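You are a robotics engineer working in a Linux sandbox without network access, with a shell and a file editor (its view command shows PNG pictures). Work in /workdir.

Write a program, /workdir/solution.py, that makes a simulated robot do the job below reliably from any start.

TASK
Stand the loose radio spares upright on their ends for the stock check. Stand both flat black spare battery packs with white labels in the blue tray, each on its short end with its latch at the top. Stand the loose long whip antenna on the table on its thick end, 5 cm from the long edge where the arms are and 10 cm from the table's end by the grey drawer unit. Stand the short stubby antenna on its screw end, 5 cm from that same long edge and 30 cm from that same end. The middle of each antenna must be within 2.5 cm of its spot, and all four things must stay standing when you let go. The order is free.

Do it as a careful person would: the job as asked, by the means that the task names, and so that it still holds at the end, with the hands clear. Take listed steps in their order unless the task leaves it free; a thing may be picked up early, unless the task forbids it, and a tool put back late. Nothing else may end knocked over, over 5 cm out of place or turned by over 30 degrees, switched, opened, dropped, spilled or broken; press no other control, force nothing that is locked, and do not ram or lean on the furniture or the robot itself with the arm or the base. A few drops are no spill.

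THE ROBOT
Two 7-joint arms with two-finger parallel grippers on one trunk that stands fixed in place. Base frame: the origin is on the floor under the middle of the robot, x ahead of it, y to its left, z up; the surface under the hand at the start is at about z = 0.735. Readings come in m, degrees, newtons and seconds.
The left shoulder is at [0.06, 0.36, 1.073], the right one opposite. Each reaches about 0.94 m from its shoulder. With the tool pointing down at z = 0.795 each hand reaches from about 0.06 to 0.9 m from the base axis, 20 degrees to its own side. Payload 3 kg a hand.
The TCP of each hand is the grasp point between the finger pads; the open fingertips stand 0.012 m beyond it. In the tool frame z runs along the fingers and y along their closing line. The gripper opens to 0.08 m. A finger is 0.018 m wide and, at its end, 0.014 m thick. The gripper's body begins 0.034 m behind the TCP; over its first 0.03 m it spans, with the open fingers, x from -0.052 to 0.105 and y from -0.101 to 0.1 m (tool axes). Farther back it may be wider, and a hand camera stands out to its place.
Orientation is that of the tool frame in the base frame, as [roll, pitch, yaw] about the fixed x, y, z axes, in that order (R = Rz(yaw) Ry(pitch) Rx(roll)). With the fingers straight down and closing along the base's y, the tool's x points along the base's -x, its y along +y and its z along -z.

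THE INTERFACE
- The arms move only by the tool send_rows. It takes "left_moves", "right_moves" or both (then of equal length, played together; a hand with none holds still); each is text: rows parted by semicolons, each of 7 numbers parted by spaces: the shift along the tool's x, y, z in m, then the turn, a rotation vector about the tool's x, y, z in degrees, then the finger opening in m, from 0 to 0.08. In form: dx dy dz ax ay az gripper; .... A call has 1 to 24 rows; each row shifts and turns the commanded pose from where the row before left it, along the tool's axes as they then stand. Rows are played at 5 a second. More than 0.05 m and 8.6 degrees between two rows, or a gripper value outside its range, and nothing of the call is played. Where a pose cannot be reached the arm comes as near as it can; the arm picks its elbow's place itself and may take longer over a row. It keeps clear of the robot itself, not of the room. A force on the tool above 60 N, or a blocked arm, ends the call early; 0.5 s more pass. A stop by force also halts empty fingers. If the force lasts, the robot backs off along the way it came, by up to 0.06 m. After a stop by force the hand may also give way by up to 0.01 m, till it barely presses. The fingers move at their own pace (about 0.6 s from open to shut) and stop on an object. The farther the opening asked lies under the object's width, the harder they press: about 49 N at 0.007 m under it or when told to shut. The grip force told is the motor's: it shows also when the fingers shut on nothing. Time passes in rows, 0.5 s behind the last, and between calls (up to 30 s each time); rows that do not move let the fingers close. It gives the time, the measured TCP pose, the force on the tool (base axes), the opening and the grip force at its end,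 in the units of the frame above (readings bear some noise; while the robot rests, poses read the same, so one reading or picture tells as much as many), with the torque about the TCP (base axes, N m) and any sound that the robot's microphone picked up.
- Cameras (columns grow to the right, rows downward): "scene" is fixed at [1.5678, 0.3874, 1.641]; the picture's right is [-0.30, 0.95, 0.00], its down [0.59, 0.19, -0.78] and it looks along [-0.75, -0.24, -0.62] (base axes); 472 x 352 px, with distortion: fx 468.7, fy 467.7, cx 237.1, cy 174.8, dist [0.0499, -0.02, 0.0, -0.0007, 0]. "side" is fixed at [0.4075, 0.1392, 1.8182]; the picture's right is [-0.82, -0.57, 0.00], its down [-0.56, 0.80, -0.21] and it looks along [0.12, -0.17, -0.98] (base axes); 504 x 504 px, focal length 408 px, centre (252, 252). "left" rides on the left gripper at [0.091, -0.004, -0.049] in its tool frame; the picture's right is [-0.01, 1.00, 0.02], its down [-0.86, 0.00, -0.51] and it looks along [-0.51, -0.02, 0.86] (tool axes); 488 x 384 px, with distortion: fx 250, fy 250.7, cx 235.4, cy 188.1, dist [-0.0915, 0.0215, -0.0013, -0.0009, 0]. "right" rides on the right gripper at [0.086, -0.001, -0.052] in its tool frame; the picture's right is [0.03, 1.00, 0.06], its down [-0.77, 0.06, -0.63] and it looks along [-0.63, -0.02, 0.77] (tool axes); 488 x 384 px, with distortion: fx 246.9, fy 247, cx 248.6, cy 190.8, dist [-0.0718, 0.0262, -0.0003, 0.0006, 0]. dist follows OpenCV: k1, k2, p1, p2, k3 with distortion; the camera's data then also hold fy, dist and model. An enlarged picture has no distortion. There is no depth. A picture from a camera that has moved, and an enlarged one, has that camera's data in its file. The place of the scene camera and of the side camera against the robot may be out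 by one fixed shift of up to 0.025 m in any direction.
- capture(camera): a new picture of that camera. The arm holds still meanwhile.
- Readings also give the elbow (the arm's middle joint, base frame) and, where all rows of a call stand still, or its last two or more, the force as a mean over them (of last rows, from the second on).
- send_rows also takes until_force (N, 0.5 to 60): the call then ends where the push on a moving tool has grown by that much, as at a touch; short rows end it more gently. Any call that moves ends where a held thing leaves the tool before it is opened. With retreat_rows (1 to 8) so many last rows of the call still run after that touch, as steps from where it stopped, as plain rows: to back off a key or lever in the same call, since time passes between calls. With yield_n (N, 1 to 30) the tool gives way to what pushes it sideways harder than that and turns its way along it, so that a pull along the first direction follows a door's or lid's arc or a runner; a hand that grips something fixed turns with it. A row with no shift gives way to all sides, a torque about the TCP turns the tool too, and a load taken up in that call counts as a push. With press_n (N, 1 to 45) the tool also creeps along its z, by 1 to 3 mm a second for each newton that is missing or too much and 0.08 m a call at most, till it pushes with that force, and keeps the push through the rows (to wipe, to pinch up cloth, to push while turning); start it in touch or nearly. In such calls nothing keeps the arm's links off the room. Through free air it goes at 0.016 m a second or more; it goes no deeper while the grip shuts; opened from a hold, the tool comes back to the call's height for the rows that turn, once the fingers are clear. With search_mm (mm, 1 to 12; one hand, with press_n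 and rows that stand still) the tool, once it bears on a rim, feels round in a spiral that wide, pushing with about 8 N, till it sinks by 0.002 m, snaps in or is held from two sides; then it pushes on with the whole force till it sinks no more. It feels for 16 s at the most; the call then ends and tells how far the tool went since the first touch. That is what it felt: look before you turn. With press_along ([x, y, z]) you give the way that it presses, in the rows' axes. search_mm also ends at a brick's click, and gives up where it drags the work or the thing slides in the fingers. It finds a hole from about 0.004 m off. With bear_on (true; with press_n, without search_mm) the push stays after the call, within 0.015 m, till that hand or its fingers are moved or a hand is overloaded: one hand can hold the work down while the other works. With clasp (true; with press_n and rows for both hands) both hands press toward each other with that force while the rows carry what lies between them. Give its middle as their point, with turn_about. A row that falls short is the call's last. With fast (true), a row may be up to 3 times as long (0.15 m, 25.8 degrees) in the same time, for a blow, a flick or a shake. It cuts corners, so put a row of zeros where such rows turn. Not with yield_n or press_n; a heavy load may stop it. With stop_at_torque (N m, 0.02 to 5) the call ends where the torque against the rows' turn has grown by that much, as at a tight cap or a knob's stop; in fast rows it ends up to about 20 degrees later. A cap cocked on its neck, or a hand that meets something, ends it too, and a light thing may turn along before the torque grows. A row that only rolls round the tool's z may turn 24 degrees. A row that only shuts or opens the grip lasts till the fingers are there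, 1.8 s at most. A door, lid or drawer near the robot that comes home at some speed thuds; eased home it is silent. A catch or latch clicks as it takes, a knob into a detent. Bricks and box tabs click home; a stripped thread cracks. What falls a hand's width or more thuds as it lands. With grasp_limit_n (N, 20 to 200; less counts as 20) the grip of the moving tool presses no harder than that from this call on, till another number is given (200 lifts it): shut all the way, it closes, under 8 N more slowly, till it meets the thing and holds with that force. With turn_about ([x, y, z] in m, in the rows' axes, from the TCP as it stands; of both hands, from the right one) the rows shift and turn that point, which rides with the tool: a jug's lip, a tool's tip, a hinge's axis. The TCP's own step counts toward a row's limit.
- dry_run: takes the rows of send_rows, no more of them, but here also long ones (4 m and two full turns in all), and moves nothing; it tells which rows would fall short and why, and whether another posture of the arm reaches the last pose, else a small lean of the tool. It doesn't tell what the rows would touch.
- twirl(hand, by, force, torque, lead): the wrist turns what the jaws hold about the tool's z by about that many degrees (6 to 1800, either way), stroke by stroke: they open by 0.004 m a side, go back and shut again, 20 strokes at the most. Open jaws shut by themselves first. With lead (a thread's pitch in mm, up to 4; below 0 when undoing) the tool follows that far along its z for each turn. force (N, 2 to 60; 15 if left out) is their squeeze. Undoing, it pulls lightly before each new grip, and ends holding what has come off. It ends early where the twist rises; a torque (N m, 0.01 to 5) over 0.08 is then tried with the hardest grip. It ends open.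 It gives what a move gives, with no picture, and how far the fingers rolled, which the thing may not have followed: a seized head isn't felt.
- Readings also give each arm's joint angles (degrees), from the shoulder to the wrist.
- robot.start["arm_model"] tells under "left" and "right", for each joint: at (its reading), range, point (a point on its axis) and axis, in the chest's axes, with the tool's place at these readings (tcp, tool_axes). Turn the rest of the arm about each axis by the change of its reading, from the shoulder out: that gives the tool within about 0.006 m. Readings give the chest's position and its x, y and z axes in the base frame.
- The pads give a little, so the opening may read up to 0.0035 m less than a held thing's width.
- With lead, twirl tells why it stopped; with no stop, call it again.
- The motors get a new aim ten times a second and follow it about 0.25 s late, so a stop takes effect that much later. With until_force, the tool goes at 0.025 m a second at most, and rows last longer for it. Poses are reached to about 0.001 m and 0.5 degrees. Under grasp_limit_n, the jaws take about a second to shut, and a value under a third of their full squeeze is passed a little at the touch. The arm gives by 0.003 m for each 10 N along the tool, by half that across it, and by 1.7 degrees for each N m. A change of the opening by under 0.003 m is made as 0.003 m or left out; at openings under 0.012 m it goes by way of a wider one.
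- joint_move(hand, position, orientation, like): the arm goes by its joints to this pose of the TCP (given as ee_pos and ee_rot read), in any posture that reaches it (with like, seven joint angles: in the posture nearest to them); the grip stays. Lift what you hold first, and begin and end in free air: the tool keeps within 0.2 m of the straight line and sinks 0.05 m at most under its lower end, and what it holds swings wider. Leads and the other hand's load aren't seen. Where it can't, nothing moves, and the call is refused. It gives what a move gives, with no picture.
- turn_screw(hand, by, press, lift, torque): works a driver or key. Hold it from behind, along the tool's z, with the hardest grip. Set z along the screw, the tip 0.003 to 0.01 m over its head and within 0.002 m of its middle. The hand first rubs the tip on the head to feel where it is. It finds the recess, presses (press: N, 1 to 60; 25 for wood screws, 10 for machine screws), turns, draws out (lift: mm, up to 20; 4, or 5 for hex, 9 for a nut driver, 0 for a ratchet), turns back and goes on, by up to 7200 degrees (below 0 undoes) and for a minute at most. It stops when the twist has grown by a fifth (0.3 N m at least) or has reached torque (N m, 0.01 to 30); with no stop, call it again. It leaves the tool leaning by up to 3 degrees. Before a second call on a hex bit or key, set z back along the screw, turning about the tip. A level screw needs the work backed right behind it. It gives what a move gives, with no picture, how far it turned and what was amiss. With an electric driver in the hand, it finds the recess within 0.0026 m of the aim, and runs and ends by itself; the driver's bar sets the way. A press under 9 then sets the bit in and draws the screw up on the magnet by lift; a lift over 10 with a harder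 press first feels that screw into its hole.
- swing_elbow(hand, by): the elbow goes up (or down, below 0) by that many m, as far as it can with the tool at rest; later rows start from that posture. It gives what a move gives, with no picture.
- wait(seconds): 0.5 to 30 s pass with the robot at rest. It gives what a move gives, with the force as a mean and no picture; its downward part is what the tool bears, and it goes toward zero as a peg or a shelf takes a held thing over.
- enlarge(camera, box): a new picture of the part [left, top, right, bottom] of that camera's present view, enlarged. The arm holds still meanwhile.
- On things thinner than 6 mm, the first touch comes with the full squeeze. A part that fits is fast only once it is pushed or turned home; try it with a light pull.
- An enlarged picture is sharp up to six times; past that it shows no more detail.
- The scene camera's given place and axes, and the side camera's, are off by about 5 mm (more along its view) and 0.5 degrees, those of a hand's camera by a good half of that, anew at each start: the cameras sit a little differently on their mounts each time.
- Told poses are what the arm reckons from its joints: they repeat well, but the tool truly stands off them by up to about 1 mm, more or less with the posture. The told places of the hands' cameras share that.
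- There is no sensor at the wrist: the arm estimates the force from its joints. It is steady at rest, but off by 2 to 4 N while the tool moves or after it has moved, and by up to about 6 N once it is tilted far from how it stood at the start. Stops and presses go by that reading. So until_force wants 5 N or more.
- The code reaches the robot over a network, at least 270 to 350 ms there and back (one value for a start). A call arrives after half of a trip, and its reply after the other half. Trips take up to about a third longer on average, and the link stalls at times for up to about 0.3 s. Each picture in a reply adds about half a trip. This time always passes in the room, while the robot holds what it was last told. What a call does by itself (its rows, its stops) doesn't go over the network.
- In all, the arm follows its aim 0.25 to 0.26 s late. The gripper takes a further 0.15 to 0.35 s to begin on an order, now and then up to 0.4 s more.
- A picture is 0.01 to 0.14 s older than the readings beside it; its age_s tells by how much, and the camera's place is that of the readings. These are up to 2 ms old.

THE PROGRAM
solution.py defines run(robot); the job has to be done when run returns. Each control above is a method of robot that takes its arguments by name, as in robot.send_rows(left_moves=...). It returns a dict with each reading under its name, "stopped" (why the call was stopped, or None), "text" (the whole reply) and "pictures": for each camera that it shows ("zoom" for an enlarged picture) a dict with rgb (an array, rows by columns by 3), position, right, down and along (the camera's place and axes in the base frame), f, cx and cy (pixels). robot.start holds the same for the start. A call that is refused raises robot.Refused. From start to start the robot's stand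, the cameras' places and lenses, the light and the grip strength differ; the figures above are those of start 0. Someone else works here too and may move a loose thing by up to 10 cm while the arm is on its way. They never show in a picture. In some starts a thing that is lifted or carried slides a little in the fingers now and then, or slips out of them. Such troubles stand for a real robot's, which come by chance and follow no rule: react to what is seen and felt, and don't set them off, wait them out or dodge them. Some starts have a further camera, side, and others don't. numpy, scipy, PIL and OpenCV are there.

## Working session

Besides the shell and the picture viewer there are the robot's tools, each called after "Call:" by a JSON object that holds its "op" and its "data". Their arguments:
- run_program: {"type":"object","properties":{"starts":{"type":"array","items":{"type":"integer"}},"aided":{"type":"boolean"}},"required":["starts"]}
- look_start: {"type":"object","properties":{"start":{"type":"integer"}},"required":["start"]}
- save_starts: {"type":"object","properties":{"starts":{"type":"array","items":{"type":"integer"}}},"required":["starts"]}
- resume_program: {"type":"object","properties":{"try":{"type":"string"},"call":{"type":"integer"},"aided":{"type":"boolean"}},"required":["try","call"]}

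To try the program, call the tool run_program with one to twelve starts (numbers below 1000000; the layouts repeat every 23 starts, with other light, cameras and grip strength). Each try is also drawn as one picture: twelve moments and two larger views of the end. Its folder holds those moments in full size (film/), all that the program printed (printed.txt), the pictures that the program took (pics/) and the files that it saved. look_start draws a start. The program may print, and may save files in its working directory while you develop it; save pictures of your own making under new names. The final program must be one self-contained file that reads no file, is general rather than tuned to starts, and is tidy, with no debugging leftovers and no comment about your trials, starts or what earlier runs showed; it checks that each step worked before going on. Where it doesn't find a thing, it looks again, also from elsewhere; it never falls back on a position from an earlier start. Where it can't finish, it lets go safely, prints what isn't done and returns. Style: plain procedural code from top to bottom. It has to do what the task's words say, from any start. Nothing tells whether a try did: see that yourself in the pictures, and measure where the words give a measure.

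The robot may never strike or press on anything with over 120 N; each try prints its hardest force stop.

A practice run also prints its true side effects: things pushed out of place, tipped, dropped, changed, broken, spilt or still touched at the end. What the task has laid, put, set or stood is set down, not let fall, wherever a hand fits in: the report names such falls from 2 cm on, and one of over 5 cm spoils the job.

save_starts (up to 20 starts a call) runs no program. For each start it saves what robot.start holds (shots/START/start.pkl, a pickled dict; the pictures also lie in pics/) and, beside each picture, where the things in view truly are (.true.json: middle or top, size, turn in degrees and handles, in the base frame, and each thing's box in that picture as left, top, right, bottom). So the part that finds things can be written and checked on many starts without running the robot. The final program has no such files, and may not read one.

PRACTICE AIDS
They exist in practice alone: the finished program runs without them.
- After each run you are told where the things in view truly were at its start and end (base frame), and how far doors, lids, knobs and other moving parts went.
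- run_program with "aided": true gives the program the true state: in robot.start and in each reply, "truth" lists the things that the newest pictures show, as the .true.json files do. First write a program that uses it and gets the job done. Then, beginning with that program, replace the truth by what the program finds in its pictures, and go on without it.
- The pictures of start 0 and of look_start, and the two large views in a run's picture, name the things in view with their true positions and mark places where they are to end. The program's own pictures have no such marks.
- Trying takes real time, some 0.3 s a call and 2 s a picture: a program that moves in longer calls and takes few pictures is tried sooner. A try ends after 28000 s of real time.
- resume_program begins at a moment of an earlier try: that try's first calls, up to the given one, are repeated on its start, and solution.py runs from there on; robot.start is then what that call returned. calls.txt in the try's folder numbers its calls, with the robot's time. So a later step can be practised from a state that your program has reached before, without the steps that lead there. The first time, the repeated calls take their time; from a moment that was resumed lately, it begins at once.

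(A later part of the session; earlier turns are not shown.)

Call:
{"op": "run_program", "data": {"starts": [0,1,2,12], "aided": true}}

```text
start 0: the program ran to its end; ended at 240 s after 156 calls; force stops 0; side effects: none; picture: runs/008_start0/film.png
truly, at the start (base frame, m): whip antenna middle [0.469, -0.227, 0.741], turned -49.0 degrees; long table front strip top [0.819, 0.162, 0.735], turned -139.0 degrees; stubby antenna middle [0.613, -0.135, 0.742], turned -139.0 degrees; spare battery middle [0.771, 0.005, 0.742], turned -139.0 degrees; spares tray floor top [0.842, 0.242, 0.738], turned -49.0 degrees; spare battery middle [0.702, -0.069, 0.742], turned -139.0 degrees; desk charger middle [0.698, -0.247, 0.767], turned -139.0 degrees; charger lead plug middle [0.678, -0.38, 0.741], turned -136.0 degrees; spares tray middle [0.842, 0.242, 0.747], turned -49.0 degrees; spare battery three latch middle [0.73, -0.101, 0.737], turned to -0.0 degrees (shut 0.0, open 25.0); charger lead plug middle [0.814, -0.219, 0.804], turned -139.0 degrees; spare battery one latch middle [0.798, -0.027, 0.737], turned to -0.0 degrees (shut 0.0, open 25.0); desk charger middle [0.796, -0.161, 0.767], turned -139.0 degrees; erase key middle [0.875, -0.018, 0.768], slid to -0.0 (shut 0.0, open 0.002); radio twenty-one emergency button middle [0.72, -0.558, 0.877], slid to -0.0 (shut 0.0, open 0.002); load key middle [0.91, 0.012, 0.768], slid to -0.0 (shut 0.0, open 0.002)
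truly, at the end (base frame, m): whip antenna middle [0.335, -0.148, 0.846], turned -128.0 degrees; long table front strip top [0.819, 0.162, 0.735], turned -139.0 degrees; stubby antenna middle [0.484, -0.017, 0.783], turned 64.0 degrees; spare battery middle [0.711, 0.011, 0.742], turned -111.0 degrees; spares tray floor top [0.842, 0.242, 0.738], turned -49.0 degrees; spare battery middle [0.798, 0.203, 0.775], turned -30.0 degrees; whip antenna middle [0.74, -0.558, 0.987], turned -139.0 degrees; radio twenty-one volume knob middle [0.695, -0.594, 0.883], turned to 0.0 degrees (shut 0.0, open 240.0); radio twenty-one channel knob middle [0.713, -0.575, 0.885], turned to 0.0 degrees (shut 0.0, open 200.0)
truly, parts that move: spare battery three latch turns from 0 (shut) to 25 (open) degrees: -0 at the start, -0 to -0 on the way, -0 at the end; spare battery one latch turns from 0 (shut) to 25 (open) degrees: -0 at the start, -0 to -0 on the way, -0 at the end; erase key slides from 0 (shut) to 2 (open) mm: -0 at the start, -0 to -0 on the way, -0 at the end; radio twenty-one emergency button slides from 0 (shut) to 2 (open) mm: -0 at the start, -0 to -0 on the way, -0 at the end; load key slides from 0 (shut) to 2 (open) mm: -0 at the start, -0 to -0 on the way, -0 at the end; radio twenty-one channel knob turns from 0 (shut) to 200 (open) degrees: 0 at the start, 0 to 0 on the way, 0 at the end; radio twenty-one volume knob turns from 0 (shut) to 240 (open) degrees: 0 at the start, 0 to 0 on the way, 0 at the end; radio twenty-one talk button slides from 0 (shut) to 2 (open) mm: -0 at the start, -0 to -0 on the way, -0 at the end

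start 1: the program ran to its end; ended at 310 s after 203 calls; force stops 0; side effects: none; picture: runs/008_start1/film.png
truly, at the start (base frame, m): whip antenna middle [0.647, -0.281, 0.737], turned 6.0 degrees; long table front strip top [0.534, 0.231, 0.731], turned -84.0 degrees; stubby antenna middle [0.655, -0.109, 0.738], turned -84.0 degrees; spare battery middle [0.634, 0.1, 0.738], turned -84.0 degrees; spares tray floor top [0.482, 0.296, 0.734], turned 6.0 degrees; spare battery middle [0.653, 0.001, 0.738], turned -84.0 degrees; load key middle [0.708, 0.218, 0.763], slid to -0.0 (shut 0.0, open 0.002); erase key middle [0.713, 0.172, 0.763], slid to -0.0 (shut 0.0, open 0.002); read key middle [0.704, 0.263, 0.763], slid to -0.0 (shut 0.0, open 0.002); spare battery one latch middle [0.675, 0.104, 0.733], turned to -0.0 degrees (shut 0.0, open 25.0); programming dock middle [0.775, 0.224, 0.754], turned -84.0 degrees; memory stick middle [0.84, 0.289, 0.798], turned -84.0 degrees; storage key middle [0.692, 0.391, 0.763], slid to -0.0 (shut 0.0, open 0.002); spares tray middle [0.482, 0.296, 0.743], turned 6.0 degrees; spare battery three latch middle [0.695, 0.005, 0.733], turned to -0.0 degrees (shut 0.0, open 25.0); desk charger middle [0.784, 0.024, 0.763], turned -84.0 degrees
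truly, at the end (base frame, m): whip antenna middle [0.509, -0.346, 0.841], turned -14.0 degrees; long table front strip top [0.534, 0.231, 0.731], turned -84.0 degrees; stubby antenna middle [0.489, -0.146, 0.779], turned 150.0 degrees; spare battery middle [0.476, 0.355, 0.77], turned -180.0 degrees; spares tray floor top [0.482, 0.296, 0.734], turned 6.0 degrees; spare battery middle [0.487, 0.236, 0.77], turned 30.0 degrees; whip antenna middle [0.669, 0.713, 0.981], turned -84.0 degrees; radio twenty channel knob middle [0.676, 0.583, 0.88], turned to 0.0 degrees (shut 0.0, open 200.0); radio twenty volume knob middle [0.678, 0.557, 0.878], turned to 0.0 degrees (shut 0.0, open 240.0); radio nineteen volume knob middle [0.672, 0.656, 0.878], turned to 0.0 degrees (shut 0.0, open 240.0); spare battery one latch middle [0.476, 0.35, 0.813], turned to -0.0 degrees (shut 0.0, open 25.0); radio nineteen channel knob middle [0.667, 0.682, 0.88], turned to 0.0 degrees (shut 0.0, open 200.0); charger lead plug middle [0.873, -0.192, 0.737], turned -73.0 degrees; desk charger middle [0.796, -0.106, 0.763], turned -84.0 degrees
truly, parts that move: load key slides from 0 (shut) to 2 (open) mm: -0 at the start, -0 to -0 on the way, -0 at the end; erase key slides from 0 (shut) to 2 (open) mm: -0 at the start, -0 to -0 on the way, -0 at the end; read key slides from 0 (shut) to 2 (open) mm: -0 at the start, -0 to -0 on the way, -0 at the end; spare battery one latch turns from 0 (shut) to 25 (open) degrees: -0 at the start, -0 to -0 on the way, -0 at the end; storage key slides from 0 (shut) to 2 (open) mm: -0 at the start, -0 to -0 on the way, -0 at the end; spare battery three latch turns from 0 (shut) to 25 (open) degrees: -0 at the start, -0 to -0 on the way, -0 at the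 end; charge key slides from 0 (shut) to 2 (open) mm: -0 at the start, -0 to -0 on the way, -0 at the end; test key slides from 0 (shut) to 2 (open) mm: -0 at the start, -0 to -0 on the way, -0 at the end

start 2: the program ran to its end; ended at 369 s after 240 calls; force stops 0; side effects: none; picture: runs/008_start2/film.png
truly, at the start (base frame, m): whip antenna middle [0.419, -0.228, 0.74], turned -50.0 degrees; long table front strip top [0.773, 0.156, 0.734], turned -140.0 degrees; stubby antenna middle [0.564, -0.139, 0.742], turned -140.0 degrees; spare battery middle [0.723, -0.001, 0.742], turned -140.0 degrees; spares tray floor top [0.797, 0.235, 0.737], turned -50.0 degrees; spare battery middle [0.653, -0.074, 0.742], turned -140.0 degrees; desk charger middle [0.647, -0.252, 0.766], turned -140.0 degrees; charger lead plug middle [0.764, -0.226, 0.803], turned -140.0 degrees; charger lead plug middle [0.582, -0.343, 0.74], turned -147.0 degrees; desk charger middle [0.746, -0.168, 0.766], turned -140.0 degrees; charger lead middle [0.69, -0.412, 0.742]; spare battery three latch middle [0.681, -0.106, 0.736], turned to -0.0 degrees (shut 0.0, open 25.0); charger lead middle [0.84, -0.266, 0.774]; whip antenna middle [0.686, -0.563, 0.987], turned -140.0 degrees; right mains adaptor middle [0.813, -0.447, 0.8], turned -140.0 degrees; radio twenty-one channel knob middle [0.658, -0.58, 0.885], turned to 0.0 degrees (shut 0.0, open 200.0)
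truly, at the end (base frame, m): whip antenna middle [0.285, -0.147, 0.845], turned -129.0 degrees; long table front strip top [0.773, 0.156, 0.734], turned -140.0 degrees; stubby antenna middle [0.435, -0.017, 0.783], turned -45.0 degrees; spare battery middle [0.844, 0.275, 0.774], turned -29.0 degrees; spares tray floor top [0.797, 0.235, 0.737], turned -50.0 degrees; spare battery middle [0.752, 0.197, 0.774], turned -30.0 degrees; whip antenna middle [0.686, -0.563, 0.987], turned -140.0 degrees; radio twenty-one volume knob middle [0.64, -0.599, 0.883], turned to 0.0 degrees (shut 0.0, open 240.0); radio twenty-one channel knob middle [0.658, -0.58, 0.885], turned to 0.0 degrees (shut 0.0, open 200.0); radio twenty-one talk button middle [0.642, -0.597, 0.817], slid to -0.0 (shut 0.0, open 0.002); charger lead plug middle [0.582, -0.343, 0.74], turned -147.0 degrees
truly, parts that move: spare battery three latch turns from 0 (shut) to 25 (open) degrees: -0 at the start, -0 to -0 on the way, -0 at the end; radio twenty-one channel knob turns from 0 (shut) to 200 (open) degrees: 0 at the start, 0 to 0 on the way, 0 at the end; spare battery one latch turns from 0 (shut) to 25 (open) degrees: -0 at the start, -0 to -0 on the way, -0 at the end; erase key slides from 0 (shut) to 2 (open) mm: -0 at the start, -0 to -0 on the way, -0 at the end; load key slides from 0 (shut) to 2 (open) mm: -0 at the start, -0 to -0 on the way, -0 at the end; read key slides from 0 (shut) to 2 (open) mm: -0 at the start, -0 to -0 on the way, -0 at the end; radio twenty-one volume knob turns from 0 (shut) to 240 (open) degrees: 0 at the start, 0 to 0 on the way, 0 at the end; power bar switch turns from -10 (shut) to 10 (open) degrees: 10 at the start, 10 to 10 on the way, 10 at the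 end

start 12: the program ran to its end; ended at 385 s after 260 calls; force stops 0; side effects: none; picture: runs/008_start12/film.png
truly, at the start (base frame, m): whip antenna middle [0.438, 0.105, 0.718], turned -7.0 degrees; long table front strip top [0.434, 0.616, 0.712], turned -97.0 degrees; stubby antenna middle [0.482, 0.266, 0.719], turned -97.0 degrees; spare battery middle [0.503, 0.47, 0.719], turned -97.0 degrees; spares tray floor top [0.399, 0.689, 0.715], turned -7.0 degrees; spare battery middle [0.502, 0.372, 0.719], turned -97.0 degrees; charger lead plug middle [0.624, 0.155, 0.717], turned -90.0 degrees; radio twenty-one emergency button middle [0.838, 0.031, 0.851], slid to -0.0 (shut 0.0, open 0.001); radio twenty-one channel knob middle [0.843, 0.014, 0.859], turned to 0.0 degrees (shut 0.0, open 200.0); radio twenty-one volume knob middle [0.843, -0.012, 0.857], turned to 0.0 degrees (shut 0.0, open 240.0); whip antenna middle [0.852, 0.044, 0.959], turned -97.0 degrees; desk charger middle [0.616, 0.241, 0.743], turned -97.0 degrees; radio twenty-one talk button middle [0.844, -0.01, 0.793], slid to -0.0 (shut 0.0, open 0.001); radio middle [0.854, 0.014, 0.781], turned -97.0 degrees; spare battery one latch middle [0.545, 0.465, 0.714], turned to -0.0 degrees (shut 0.0, open 25.0); spare battery three latch middle [0.543, 0.367, 0.714], turned to -0.0 degrees (shut 0.0, open 25.0)
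truly, at the end (base frame, m): whip antenna middle [0.285, 0.076, 0.82], turned 34.0 degrees; long table front strip top [0.434, 0.616, 0.712], turned -97.0 degrees; stubby antenna middle [0.331, 0.297, 0.719], turned 145.0 degrees; spare battery middle [0.411, 0.749, 0.751], turned -90.0 degrees; spares tray floor top [0.399, 0.689, 0.715], turned -7.0 degrees; spare battery middle [0.391, 0.631, 0.751], turned 0.0 degrees; charger lead plug middle [0.624, 0.155, 0.717], turned -90.0 degrees; desk charger middle [0.616, 0.241, 0.743], turned -97.0 degrees; spare battery three latch middle [0.391, 0.636, 0.792], turned to -0.0 degrees (shut 0.0, open 25.0)
truly, parts that move: radio twenty-one emergency button slides from 0 (shut) to 1 (open) mm: -0 at the start, -0 to -0 on the way, -0 at the end; radio twenty-one channel knob turns from 0 (shut) to 200 (open) degrees: 0 at the start, 0 to 0 on the way, 0 at the end; radio twenty-one volume knob turns from 0 (shut) to 240 (open) degrees: 0 at the start, 0 to 0 on the way, 0 at the end; radio twenty-one talk button slides from 0 (shut) to 1 (open) mm: -0 at the start, -0 to -0 on the way, -0 at the end; spare battery one latch turns from 0 (shut) to 25 (open) degrees: -0 at the start, -0 to -0 on the way, -0 at the end; spare battery three latch turns from 0 (shut) to 25 (open) degrees: -0 at the start, -0 to -0 on the way, -0 at the end; erase key slides from 0 (shut) to 2 (open) mm: -0 at the start, -0 to -0 on the way, -0 at the end; load key slides from 0 (shut) to 2 (open) mm: -0 at the start, -0 to -0 on the way, -0 at the end
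```

```bash
cd /workdir; for d in $(ls -d runs/*|tail -4); do echo $d; grep -E "MOVE|##|FAIL|PLAN|left the|False|sound" $d/log.txt | grep -v "## hover" | sed 's/spare battery//;s/antenna//;s/  */ /g' | cut -c1-130; done
```

```text
runs/008_start0
MOVE battery left (0.45, -15, 1) 79.0 False cost 0.67 [ 22. 56. 4. 74. 4. 37. -28.]
 ## grasp off [ 0. 0.001 -0. ] tilt 90 yaw -139.0 inhand [-0.001 0.001 0.009]
22.7 send_rows left [0.6634, -0.002, 0.7802] F[1.4, 1.6, 0.5] w0.049 g0.0 {'stopped': 'stopped in row 10 (left hand): the held thi
 ## above off [ 0.151 0.013 -0. ] tilt 90 yaw -106.0 inhand [-0.033 0.014 0.04 ]
FAILED
 ## lost off [ 0.044 0.008 -0.001] tilt 90 yaw -106.0 inhand [-0.023 0.013 0.08 ]
NO PLAN battery
MOVE battery left (0.45, -15, 1) 109.0 False cost 0.70 [ 36. 52. -3. 82. 11. 32. -24.]
 ## grasp off [ 0.001 0.001 -0. ] tilt 90 yaw -139.0 inhand [-0.001 0. 0.009]
 ## above off [ 0. 0. -0.] tilt 90 yaw -30.0 inhand [-0.002 0. 0.008]
 ## down off [ 0. -0.001 -0. ] tilt 90 yaw -30.0 inhand [-0.002 -0.001 0.009]
 ## left off [ 0. -0.001 -0. ] tilt 90 yaw -30.0 inhand [ 0.017 -0.001 0.075]
MOVE battery left (0.78, 45, 1) 0 True cost 1.52 [ 23. 38. 2. 106. 55. 57. 45.]
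 ## grasp off [ 0. 0. -0.] tilt 90 yaw -30.0 inhand [ 0.007 -0. 0.02 ]
 ## above off [0.001 0.001 0.001] tilt 1 yaw -30.0 inhand [0.007 0. 0.02 ]
 ## down off [0.001 0. 0. ] tilt 0 yaw -30.0 inhand [0.007 0. 0.02 ]
 ## left off [0.001 0. 0. ] tilt 0 yaw -30.0 inhand [ 0.03 -0.002 0.102]
MOVE stubby left (0.45, 0, 1) -71.0 False cost 0.22 [38. 52. 5. 77. -5. 51. -5.]
 ## grasp stubby off [ 0. 0. -0.001] tilt 91 yaw -139.0 inhand [-0.005 0. 0.006]
 ## above stubby off [-0. 0.001 0. ] tilt 90 yaw 150.0 inhand [-0.005 -0. 0.004]
 ## down stubby off [0.001 0.001 0. ] tilt 90 yaw 150.0 inhand [-0.004 0. 0.004]
 ## left stubby off [ 0.001 -0. -0.001] tilt 91 yaw 150.0 inhand [-0.005 0.002 0.075]
MOVE stubby left (0.72, 42, 1) 0 True cost 1.00 [ 18. 46. 22. 94. -65. 68. -45.]
 ## grasp stubby off [ 0.013 -0.008 -0.001] tilt 91 yaw -35.0 inhand [0.002 0.011 0.031]
FAILED
 ## lost stubby off [0.021 0.012 0.009] tilt 91 yaw -35.0 inhand [-0.026 0.01 0.06 ]
MOVE stubby left (0.55, 42, 1) 30 True cost 1.60 [ 3. 55. 41. 89. -79. 79. -45.]
 ## grasp stubby off [ 0. 0.001 -0.001] tilt 91 yaw -35.0 inhand [-0.004 -0. 0.013]
 ## above stubby off [ 0. -0.003 -0. ] tilt 5 yaw 63.0 inhand [-0.004 0. 0.011]
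 ## down stubby off [ 0. -0.004 0.001] tilt 5 yaw 63.0 inhand [-0.004 -0. 0.012]
 ## left stubby off [ 0. -0. -0.] tilt 0 yaw 64.0 inhand [0.021 0. 0.09 ]
MOVE whip left (0.45, 0, -1) -60 True cost 2.13 [ 23. 60. 45. 82. -46. 58. -60.]
 ## grasp whip off [ 0. 0. -0.002] tilt 91 yaw -49.0 inhand [ 0.011 -0. 0.007]
 ## above whip off [ 0.003 -0.001 -0.001] tilt 1 yaw -128.0 inhand [ 0.011 -0.001 0.007]
 ## down whip off [ 0.004 -0.001 0. ] tilt 1 yaw -128.0 inhand [ 0.011 -0. 0.008]
 ## left whip off [ 0.002 -0. 0. ] tilt 0 yaw -128.0 inhand [-0.018 -0.001 0.067]
runs/008_start1
MOVE battery left (0.45, 0, 1) -96.00000000000001 False cost 0.22 [ 4. 37. 21. 109. -21. 38. 44.]
 ## grasp off [-0.001 0. -0. ] tilt 90 yaw -84.0 inhand [-0.003 -0.001 0.006]
 ## above off [-0. 0.001 -0.001] tilt 90 yaw 179.0 inhand [-0.003 0. 0.006]
 ## down off [-0. -0. -0.] tilt 90 yaw 179.0 inhand [-0.004 0. 0.006]
 ## left off [-0. -0. -0.] tilt 90 yaw 179.0 inhand [-0.004 -0. 0.075]
MOVE battery left (0.78, 45, 1) 0 True cost 1.79 [ 7. 55. 49. 96. -60. 97. -12.]
 ## grasp off [-0.001 -0. -0. ] tilt 90 yaw 179.0 inhand [ 0.008 -0. 0.021]
 ## above off [ 0.001 -0.001 0. ] tilt 0 yaw -180.0 inhand [0.009 0.001 0.021]
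 ## down off [ 0. -0.001 0. ] tilt 0 yaw -180.0 inhand [ 0.009 -0. 0.021]
 ## left off [ 0. -0.001 -0.001] tilt 0 yaw -180.0 inhand [0.03 0.001 0.103]
MOVE battery right (0.45, 0, 1) 114.0 False cost 0.37 [ 13. 47. 22. 92. -23. 46. 38.]
park False
 ## grasp off [-0.041 0.041 -0. ] tilt 90 yaw -88.0 inhand [0.035 0.042 0.021]
FAILED
 ## lost off [-0.039 0.039 0.011] tilt 90 yaw -87.0 inhand [0.035 0.042 0.06 ]
MOVE battery right (0.45, 0, 1) 117.0 False cost 0.17 [ 17. 45. 22. 95. -22. 44. 46.]
park False
 ## grasp off [ 0. 0. -0.] tilt 90 yaw -87.0 inhand [-0.004 0. 0.006]
 ## above off [ 0. 0. -0.] tilt 90 yaw 30.0 inhand [-0.004 -0. 0.006]
 ## down off [-0.001 0. -0. ] tilt 90 yaw 30.0 inhand [-0.004 0. 0.007]
 ## left off [-0.001 0. -0. ] tilt 90 yaw 30.0 inhand [-0.004 0.001 0.075]
MOVE battery right (0.78, 45, 1) 0 True cost 1.64 [ 44. 31. 0. 118. -53. 59. -36.]
park False
 ## grasp off [ 0. 0. -0.] tilt 90 yaw 30.0 inhand [ 0.008 -0. 0.022]
 ## above off [-0. -0. -0.001] tilt 0 yaw 30.0 inhand [0.009 0. 0.02 ]
 ## down off [-0.001 0.001 0. ] tilt 0 yaw 30.0 inhand [0.008 0. 0.021]
 ## left off [-0.001 -0. -0.001] tilt 0 yaw 30.0 inhand [0.031 0.001 0.102]
MOVE stubby left (0.45, 0, 1) -126.00000000000001 False cost 0.18 [ 26. 58. 19. 70. -20. 55. 54.]
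go False
FAILED
 ## lost stubby off [ 0.352 -0.645 -0.117] tilt 91 yaw -84.0 inhand [-0.576 -0.136 -0.475]
MOVE stubby left (0.45, 0, 1) -126.00000000000001 False cost 0.18 [ 26. 58. 19. 70. -20. 55. 54.]
 ## grasp stubby off [ 0.001 0. -0.001] tilt 91 yaw -84.0 inhand [-0.006 -0.001 0.006]
 ## above stubby off [-0. -0.001 -0.002] tilt 92 yaw 150.0 inhand [-0.006 0.001 0.006]
 ## down stubby off [-0. -0.001 -0.001] tilt 92 yaw 150.0 inhand [-0.006 0. 0.006]
 ## left stubby off [-0. -0.001 -0.001] tilt 91 yaw 150.0 inhand [-0.006 0.001 0.075]
MOVE stubby left (0.72, 42, 1) 0 True cost 1.01 [ 46. 31. 1. 117. -50. 58. -36.]
 ## grasp stubby off [-0. -0.001 -0.001] tilt 91 yaw 150.0 inhand [ 0.01 -0. 0.02]
 ## above stubby off [-0. -0.001 0.001] tilt 2 yaw 150.0 inhand [0.009 0. 0.021]
 ## down stubby off [-0. -0.001 -0. ] tilt 2 yaw 150.0 inhand [0.009 0. 0.021]
 ## left stubby off [ 0.001 -0. -0. ] tilt 0 yaw 150.0 inhand [0.034 0.001 0.1 ]
MOVE whip right (0.45, 24, 1) 0 True cost 1.26 [ 52. 42. -42. 116. 5. 36. -83.]
 ## grasp whip off [ 0. 0. -0.002] tilt 91 yaw 6.0 inhand [-0.014 0. 0.005]
 ## above whip off [-0.001 0.002 -0.001] tilt 1 yaw -13.0 inhand [-0.014 0.001 0.005]
 ## down whip off [-0. 0.002 -0.001] tilt 1 yaw -13.0 inhand [-0.014 -0. 0.004]
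 ## left whip off [-0. -0.001 -0.001] tilt 0 yaw -14.0 inhand [ 0.015 -0. 0.073]
runs/008_start12
MOVE battery left (0.45, -15, -1) 7.0 False cost 3.64 [ -64. 28. 34. 144. -77. 6. -145.]
 ## grasp off [ 0. 0. -0.] tilt 90 yaw -97.0 inhand [ 0.001 -0. 0.009]
 ## above off [ 0.001 -0. -0.001] tilt 91 yaw -89.0 inhand [0.001 0. 0.009]
 ## down off [ 0.002 -0. -0. ] tilt 90 yaw -89.0 inhand [0.002 0. 0.009]
 ## left off [ 0.002 -0. -0. ] tilt 90 yaw -89.0 inhand [-0.015 0.001 0.076]
MOVE battery left (0.78, 45, 1) 0 True cost 1.90 [ 67. 42. -58. 136. 36. 77. -26.]
 ## grasp off [ 0.002 -0. -0. ] tilt 90 yaw -89.0 inhand [ 0.007 -0. 0.02 ]
 ## above off [0.002 0. 0.001] tilt 5 yaw -90.0 inhand [ 0.006 -0. 0.021]
 ## down off [0.003 0. 0.001] tilt 5 yaw -90.0 inhand [0.005 0. 0.022]
 ## left off [ 0.005 0. -0. ] tilt 0 yaw -90.0 inhand [ 0.026 -0.001 0.105]
MOVE battery left (0.45, -15, 1) 7.0 False cost 3.76 [ 24. 21. -14. 145. 86. 3. -80.]
 ## grasp off [ 0. 0. -0.] tilt 90 yaw -97.0 inhand [-0.002 0. 0.009]
 ## above off [ 0.001 -0. -0. ] tilt 90 yaw -89.0 inhand [-0.002 -0. 0.009]
 ## down off [ 0.001 -0. -0. ] tilt 90 yaw -89.0 inhand [-0.002 -0. 0.009]
 ## left off [ 0.001 -0. -0. ] tilt 90 yaw -89.0 inhand [ 0.016 -0.001 0.076]
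MOVE battery left (0.78, 45, 1) 90 True cost 2.78 [ 67. 42. -58. 136. 36. 77. -26.]
 ## grasp off [ 0.001 -0. -0. ] tilt 90 yaw -89.0 inhand [ 0.008 -0. 0.021]
 ## above off [-0. 0.001 -0. ] tilt 1 yaw 0.0 inhand [ 0.008 -0.001 0.021]
 ## down off [-0. 0.001 -0. ] tilt 1 yaw 0.0 inhand [ 0.008 -0. 0.021]
 ## left off [-0. 0.001 -0. ] tilt 0 yaw 0.0 inhand [0.029 0. 0.102]
MOVE stubby right (0.45, 0, 1) 67.0 False cost 0.44 [ 44. 59. 18. 70. -19. 54. 72.]
 ## grasp stubby off [ 0. 0.001 -0.001] tilt 91 yaw -97.0 inhand [-0.004 0. 0.006]
175.1 send_rows right [0.4664, 0.2591, 0.7551] F[-0.4, 0.2, -0.8] w0.0 g33.0 {'stopped': 'stopped in row 4 (right hand): the held 
 ## above stubby off [ 0.14 0.076 -0.009] tilt 91 yaw -97.0 inhand [-0.012 0.007 0.036]
FAILED
 ## lost stubby off [ 0.014 0.007 -0.006] tilt 91 yaw -97.0 inhand [-0.013 0.007 0.076]
MOVE stubby right (0.45, 0, 1) 67.0 False cost 0.34 [ 44. 59. 18. 70. -19. 53. 72.]
 ## grasp stubby off [ 0. 0. -0.001] tilt 91 yaw -97.0 inhand [-0.004 -0. 0.006]
 ## above stubby off [-0. 0. -0.001] tilt 91 yaw -30.0 inhand [-0.004 -0.001 0.006]
 ## down stubby off [-0. 0. -0.001] tilt 91 yaw -30.0 inhand [-0.005 -0. 0.006]
 ## left stubby off [-0. 0. -0.001] tilt 91 yaw -30.0 inhand [-0.005 0.001 0.075]
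MOVE stubby left (0.72, 15, -1) 0 True cost 5.83 [-60. 30. 63. 162. -52. 17. -68.]
 ## grasp stubby off [ 0.001 0. -0.001] tilt 91 yaw -30.0 inhand [-0.017 0. 0.013]
236.3 send_rows left [0.343, 0.2898, 0.7882] F[0.5, -1.6, 0.7] w0.0 g32.5 {'stopped': 'stopped in row 11 (left hand): the held thi
 ## above stubby off [ 0.02 0.004 -0.048] tilt 91 yaw -22.0 inhand [-0.022 -0.006 0.068]
FAILED
 ## lost stubby off [-0.014 -0.011 -0.04 ] tilt 91 yaw -22.0 inhand [-0.024 -0.007 0.108]
MOVE stubby right (0.45, 0, 1) 0.0 False cost 0.26 [ 42. 51. 29. 91. -32. 46. 25.]
 ## grasp stubby off [ 0. -0.001 -0.001] tilt 91 yaw -28.0 inhand [-0.004 -0. 0.006]
 ## above stubby off [-0. 0. -0.001] tilt 91 yaw -27.0 inhand [-0.004 0.001 0.006]
 ## down stubby off [ 0.001 -0.001 -0.001] tilt 91 yaw -27.0 inhand [-0.004 -0. 0.006]
 ## left stubby off [-0.002 0.001 -0.001] tilt 91 yaw 107.0 inhand [-0.005 0.002 0.076]
MOVE stubby left (0.72, 15, -1) 0 True cost 5.83 [-60. 30. 63. 162. -52. 17. -68.]
 ## grasp stubby off [-0.001 0. -0.001] tilt 91 yaw 127.0 inhand [-0.019 -0.001 0.013]
 ## above stubby off [0.02 0.017 0.019] tilt 55 yaw -126.0 inhand [-0.019 -0. 0.013]
FAILED
 ## lost stubby off [-0.002 -0.004 -0.056] tilt 91 yaw 126.0 inhand [-0.052 0.001 0.115]
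MOVE stubby right (0.45, 0, 1) 0.0 False cost 0.27 [ 44. 54. 29. 85. -32. 49. 24.]
 ## grasp stubby off [ 0. 0. -0.001] tilt 91 yaw 136.0 inhand [-0.004 -0. 0.006]
339.5 send_rows right [0.3304, 0.2834, 0.7551] F[-1.0, 1.0, -1.0] w0.0 g32.6 {'stopped': 'stopped in row 4 (right hand): the held 
 ## above stubby off [-0.008 0.107 -0.009] tilt 91 yaw 145.0 inhand [-0.012 0.006 0.036]
FAILED
 ## lost stubby off [ 0.001 0.014 -0.007] tilt 91 yaw 145.0 inhand [-0.012 0.006 0.077]
MOVE whip right (0.45, 24, 1) 60 True cost 1.93 [ 47. 41. 7. 98. -18. 63. -18.]
 ## grasp whip off [ 0. 0. -0.002] tilt 91 yaw -7.0 inhand [-0.013 0. 0.004]
 ## above whip off [-0.002 0.002 0. ] tilt 1 yaw 34.0 inhand [-0.014 0. 0.005]
 ## down whip off [-0.001 0.002 0. ] tilt 1 yaw 34.0 inhand [-0.013 -0. 0.005]
 ## left whip off [-0. 0.001 0. ] tilt 0 yaw 34.0 inhand [ 0.014 -0.001 0.075]
runs/008_start2
MOVE battery right (0.45, 0, 1) 110.0 False cost 0.18 [ 17. 57. 17. 70. -17. 55. 87.]
 ## grasp off [0. 0. 0.001] tilt 90 yaw -140.0 inhand [-0.004 -0. 0.005]
 ## above off [ 0. 0.001 -0. ] tilt 90 yaw -30.0 inhand [-0.005 0. 0.006]
 ## down off [0.001 0.001 0.001] tilt 90 yaw -30.0 inhand [-0.005 -0. 0.005]
 ## left off [0.001 0.001 0.001] tilt 90 yaw -30.0 inhand [-0.006 -0.001 0.074]
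MOVE battery left (0.78, 45, 1) 0 True cost 2.85 [ 23. 33. 4. 115. 58. 53. 42.]
 ## grasp off [0. 0.001 0.001] tilt 90 yaw -29.0 inhand [ 0.009 -0. 0.02 ]
65.7 send_rows left [0.6361, 0.1138, 0.7898] F[1.5, -0.8, -1.2] w0.0 g34.1 {'stopped': 'stopped in row 9 (left hand): the held thi
 ## above off [-0.257 -0.211 -0.04 ] tilt 90 yaw -46.0 inhand [0.015 0.016 0.082]
FAILED
 ## lost off [-0.049 -0.051 -0.018] tilt 90 yaw -46.0 inhand [-0.013 0.016 0.111]
MOVE battery left (0.45, 0, -1) 16.0 False cost 0.17 [ 16. 33. 14. 115. -13. 34. -97.]
 ## grasp off [0. 0. 0.001] tilt 90 yaw -46.0 inhand [ 0.004 -0. 0.005]
 ## above off [-0.001 -0. -0.001] tilt 90 yaw -30.0 inhand [ 0.004 -0.001 0.006]
 ## down off [ 0. -0.001 0.001] tilt 90 yaw -30.0 inhand [0.004 0. 0.005]
 ## left off [ 0. -0.001 0.001] tilt 90 yaw -30.0 inhand [0.003 0.002 0.075]
MOVE battery left (0.78, 45, 1) 0 True cost 2.85 [ 23. 33. 4. 115. 58. 53. 42.]
 ## grasp off [ 0. -0. 0.001] tilt 90 yaw -30.0 inhand [ 0.009 -0. 0.02 ]
128.8 send_rows left [0.6311, 0.1099, 0.7899] F[0.0, -1.9, -1.5] w0.0196 g0.0 {'stopped': 'stopped in row 9 (left hand): the held 
 ## above off [-0.271 -0.226 -0.04 ] tilt 90 yaw -29.0 inhand [0.025 0.019 0.092]
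FAILED
 ## lost off [-0.058 -0.062 -0.018] tilt 90 yaw -29.0 inhand [-0.003 0.018 0.121]
MOVE battery left (0.78, 45, 1) 0 True cost 3.15 [ 20. 37. -1. 107. 54. 60. 42.]
 ## grasp off [0. 0. 0.001] tilt 90 yaw -29.0 inhand [0.009 0. 0.02 ]
 ## above off [0. 0.001 0. ] tilt 1 yaw -29.0 inhand [ 0.009 -0. 0.02 ]
 ## down off [0. 0.001 0. ] tilt 0 yaw -29.0 inhand [0.01 0. 0.021]
 ## left off [0. 0.001 0. ] tilt 0 yaw -29.0 inhand [ 0.029 -0.001 0.102]
MOVE battery right (0.45, 0, 1) 110.0 False cost 0.62 [ 13. 40. 15. 102. -15. 40. 85.]
 ## grasp off [0.001 0.001 0.001] tilt 90 yaw -140.0 inhand [-0.004 0.001 0.005]
 ## above off [ 0. 0.001 -0. ] tilt 90 yaw -30.0 inhand [-0.004 -0. 0.005]
 ## down off [0. 0.001 0.001] tilt 90 yaw -30.0 inhand [-0.004 -0. 0.005]
 ## left off [0. 0.001 0.001] tilt 90 yaw -30.0 inhand [-0.005 0. 0.075]
MOVE battery left (0.78, 45, 1) 0 True cost 1.61 [ 36. 33. -9. 115. 65. 58. 39.]
 ## grasp off [0. 0.001 0.001] tilt 90 yaw -30.0 inhand [ 0.008 -0. 0.02 ]
 ## above off [0. 0.001 0.001] tilt 0 yaw -30.0 inhand [ 0.007 -0. 0.02 ]
 ## down off [0. 0. 0.] tilt 0 yaw -30.0 inhand [ 0.008 -0. 0.02 ]
 ## left off [0. 0. 0.] tilt 0 yaw -30.0 inhand [ 0.03 -0. 0.102]
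MOVE stubby left (0.45, 0, 1) -70.00000000000001 False cost 0.27 [40. 46. 6. 88. -6. 46. -2.]
 ## grasp stubby off [-0.001 0. 0. ] tilt 91 yaw -140.0 inhand [-0.005 -0. 0.006]
283.2 send_rows left [0.6027, 0.0252, 0.7776] F[-1.2, -0.8, 0.3] w0.0 g42.8 {'stopped': 'stopped in row 13 (left hand): the held t
 ## above stubby off [-0.015 -0.086 -0.008] tilt 91 yaw 176.0 inhand [-0.031 0.003 0.035]
FAILED
 ## lost stubby off [-0.004 -0.03 -0.005] tilt 91 yaw 176.0 inhand [-0.031 0.004 0.075]
MOVE stubby left (0.55, 30, 1) -30 True cost 1.40 [ 64. 69. -50. 64. 35. 93. -30.]
 ## grasp stubby off [-0.002 0.002 0. ] tilt 91 yaw 42.0 inhand [0.002 0. 0.011]
 ## above stubby off [ 0.002 -0.004 -0.007] tilt 4 yaw -45.0 inhand [ 0.017 -0. 0.021]
 ## down stubby off [ 0.001 -0.003 0.002] tilt 3 yaw -45.0 inhand [0.009 0.001 0.018]
 ## left stubby off [ 0. -0. 0.001] tilt 0 yaw -45.0 inhand [0.026 0.001 0.084]
MOVE whip left (0.45, 12, -1) -60 True cost 2.12 [ 18. 58. 48. 92. -38. 48. -64.]
 ## grasp whip off [ 0. 0. -0.002] tilt 91 yaw -50.0 inhand [0.012 0. 0.007]
 ## above whip off [ 0.002 -0.001 -0.001] tilt 1 yaw -129.0 inhand [ 0.012 -0.001 0.007]
 ## down whip off [ 0.001 -0.001 0. ] tilt 1 yaw -129.0 inhand [ 0.011 -0. 0.006]
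 ## left whip off [ 0.003 -0.002 0. ] tilt 0 yaw -129.0 inhand [-0.016 0.001 0.074]
```

```bash
cd /workdir; cat > dev/snaps.py <<'E'
import pickle,cv2,numpy as np
ims=[]
for s in (0,1,2,12):
    L=pickle.load(open(f'runs/008_start{s}/snaps.pkl','rb'))
    for tag,hand,th,pos,rot,a,b,tr in L:
        if tag=='down' and pos[2]>th['foot'][2]+0.025 and (th['kind']!='battery' or s==0):
            z=np.zeros((384,472,3),np.uint8);z[:b['rgb'].shape[0]]=b['rgb']
            ims.append(np.hstack([a['rgb'],z])[:,:,::-1])
o=np.vstack([np.hstack(ims[i:i+2]) for i in range(0,8,2)])
cv2.imwrite('dev/t.png',cv2.resize(o,None,fx=0.8,fy=0.8,interpolation=cv2.INTER_AREA))
E
python3 dev/snaps.py
```

```text
(no output)
```

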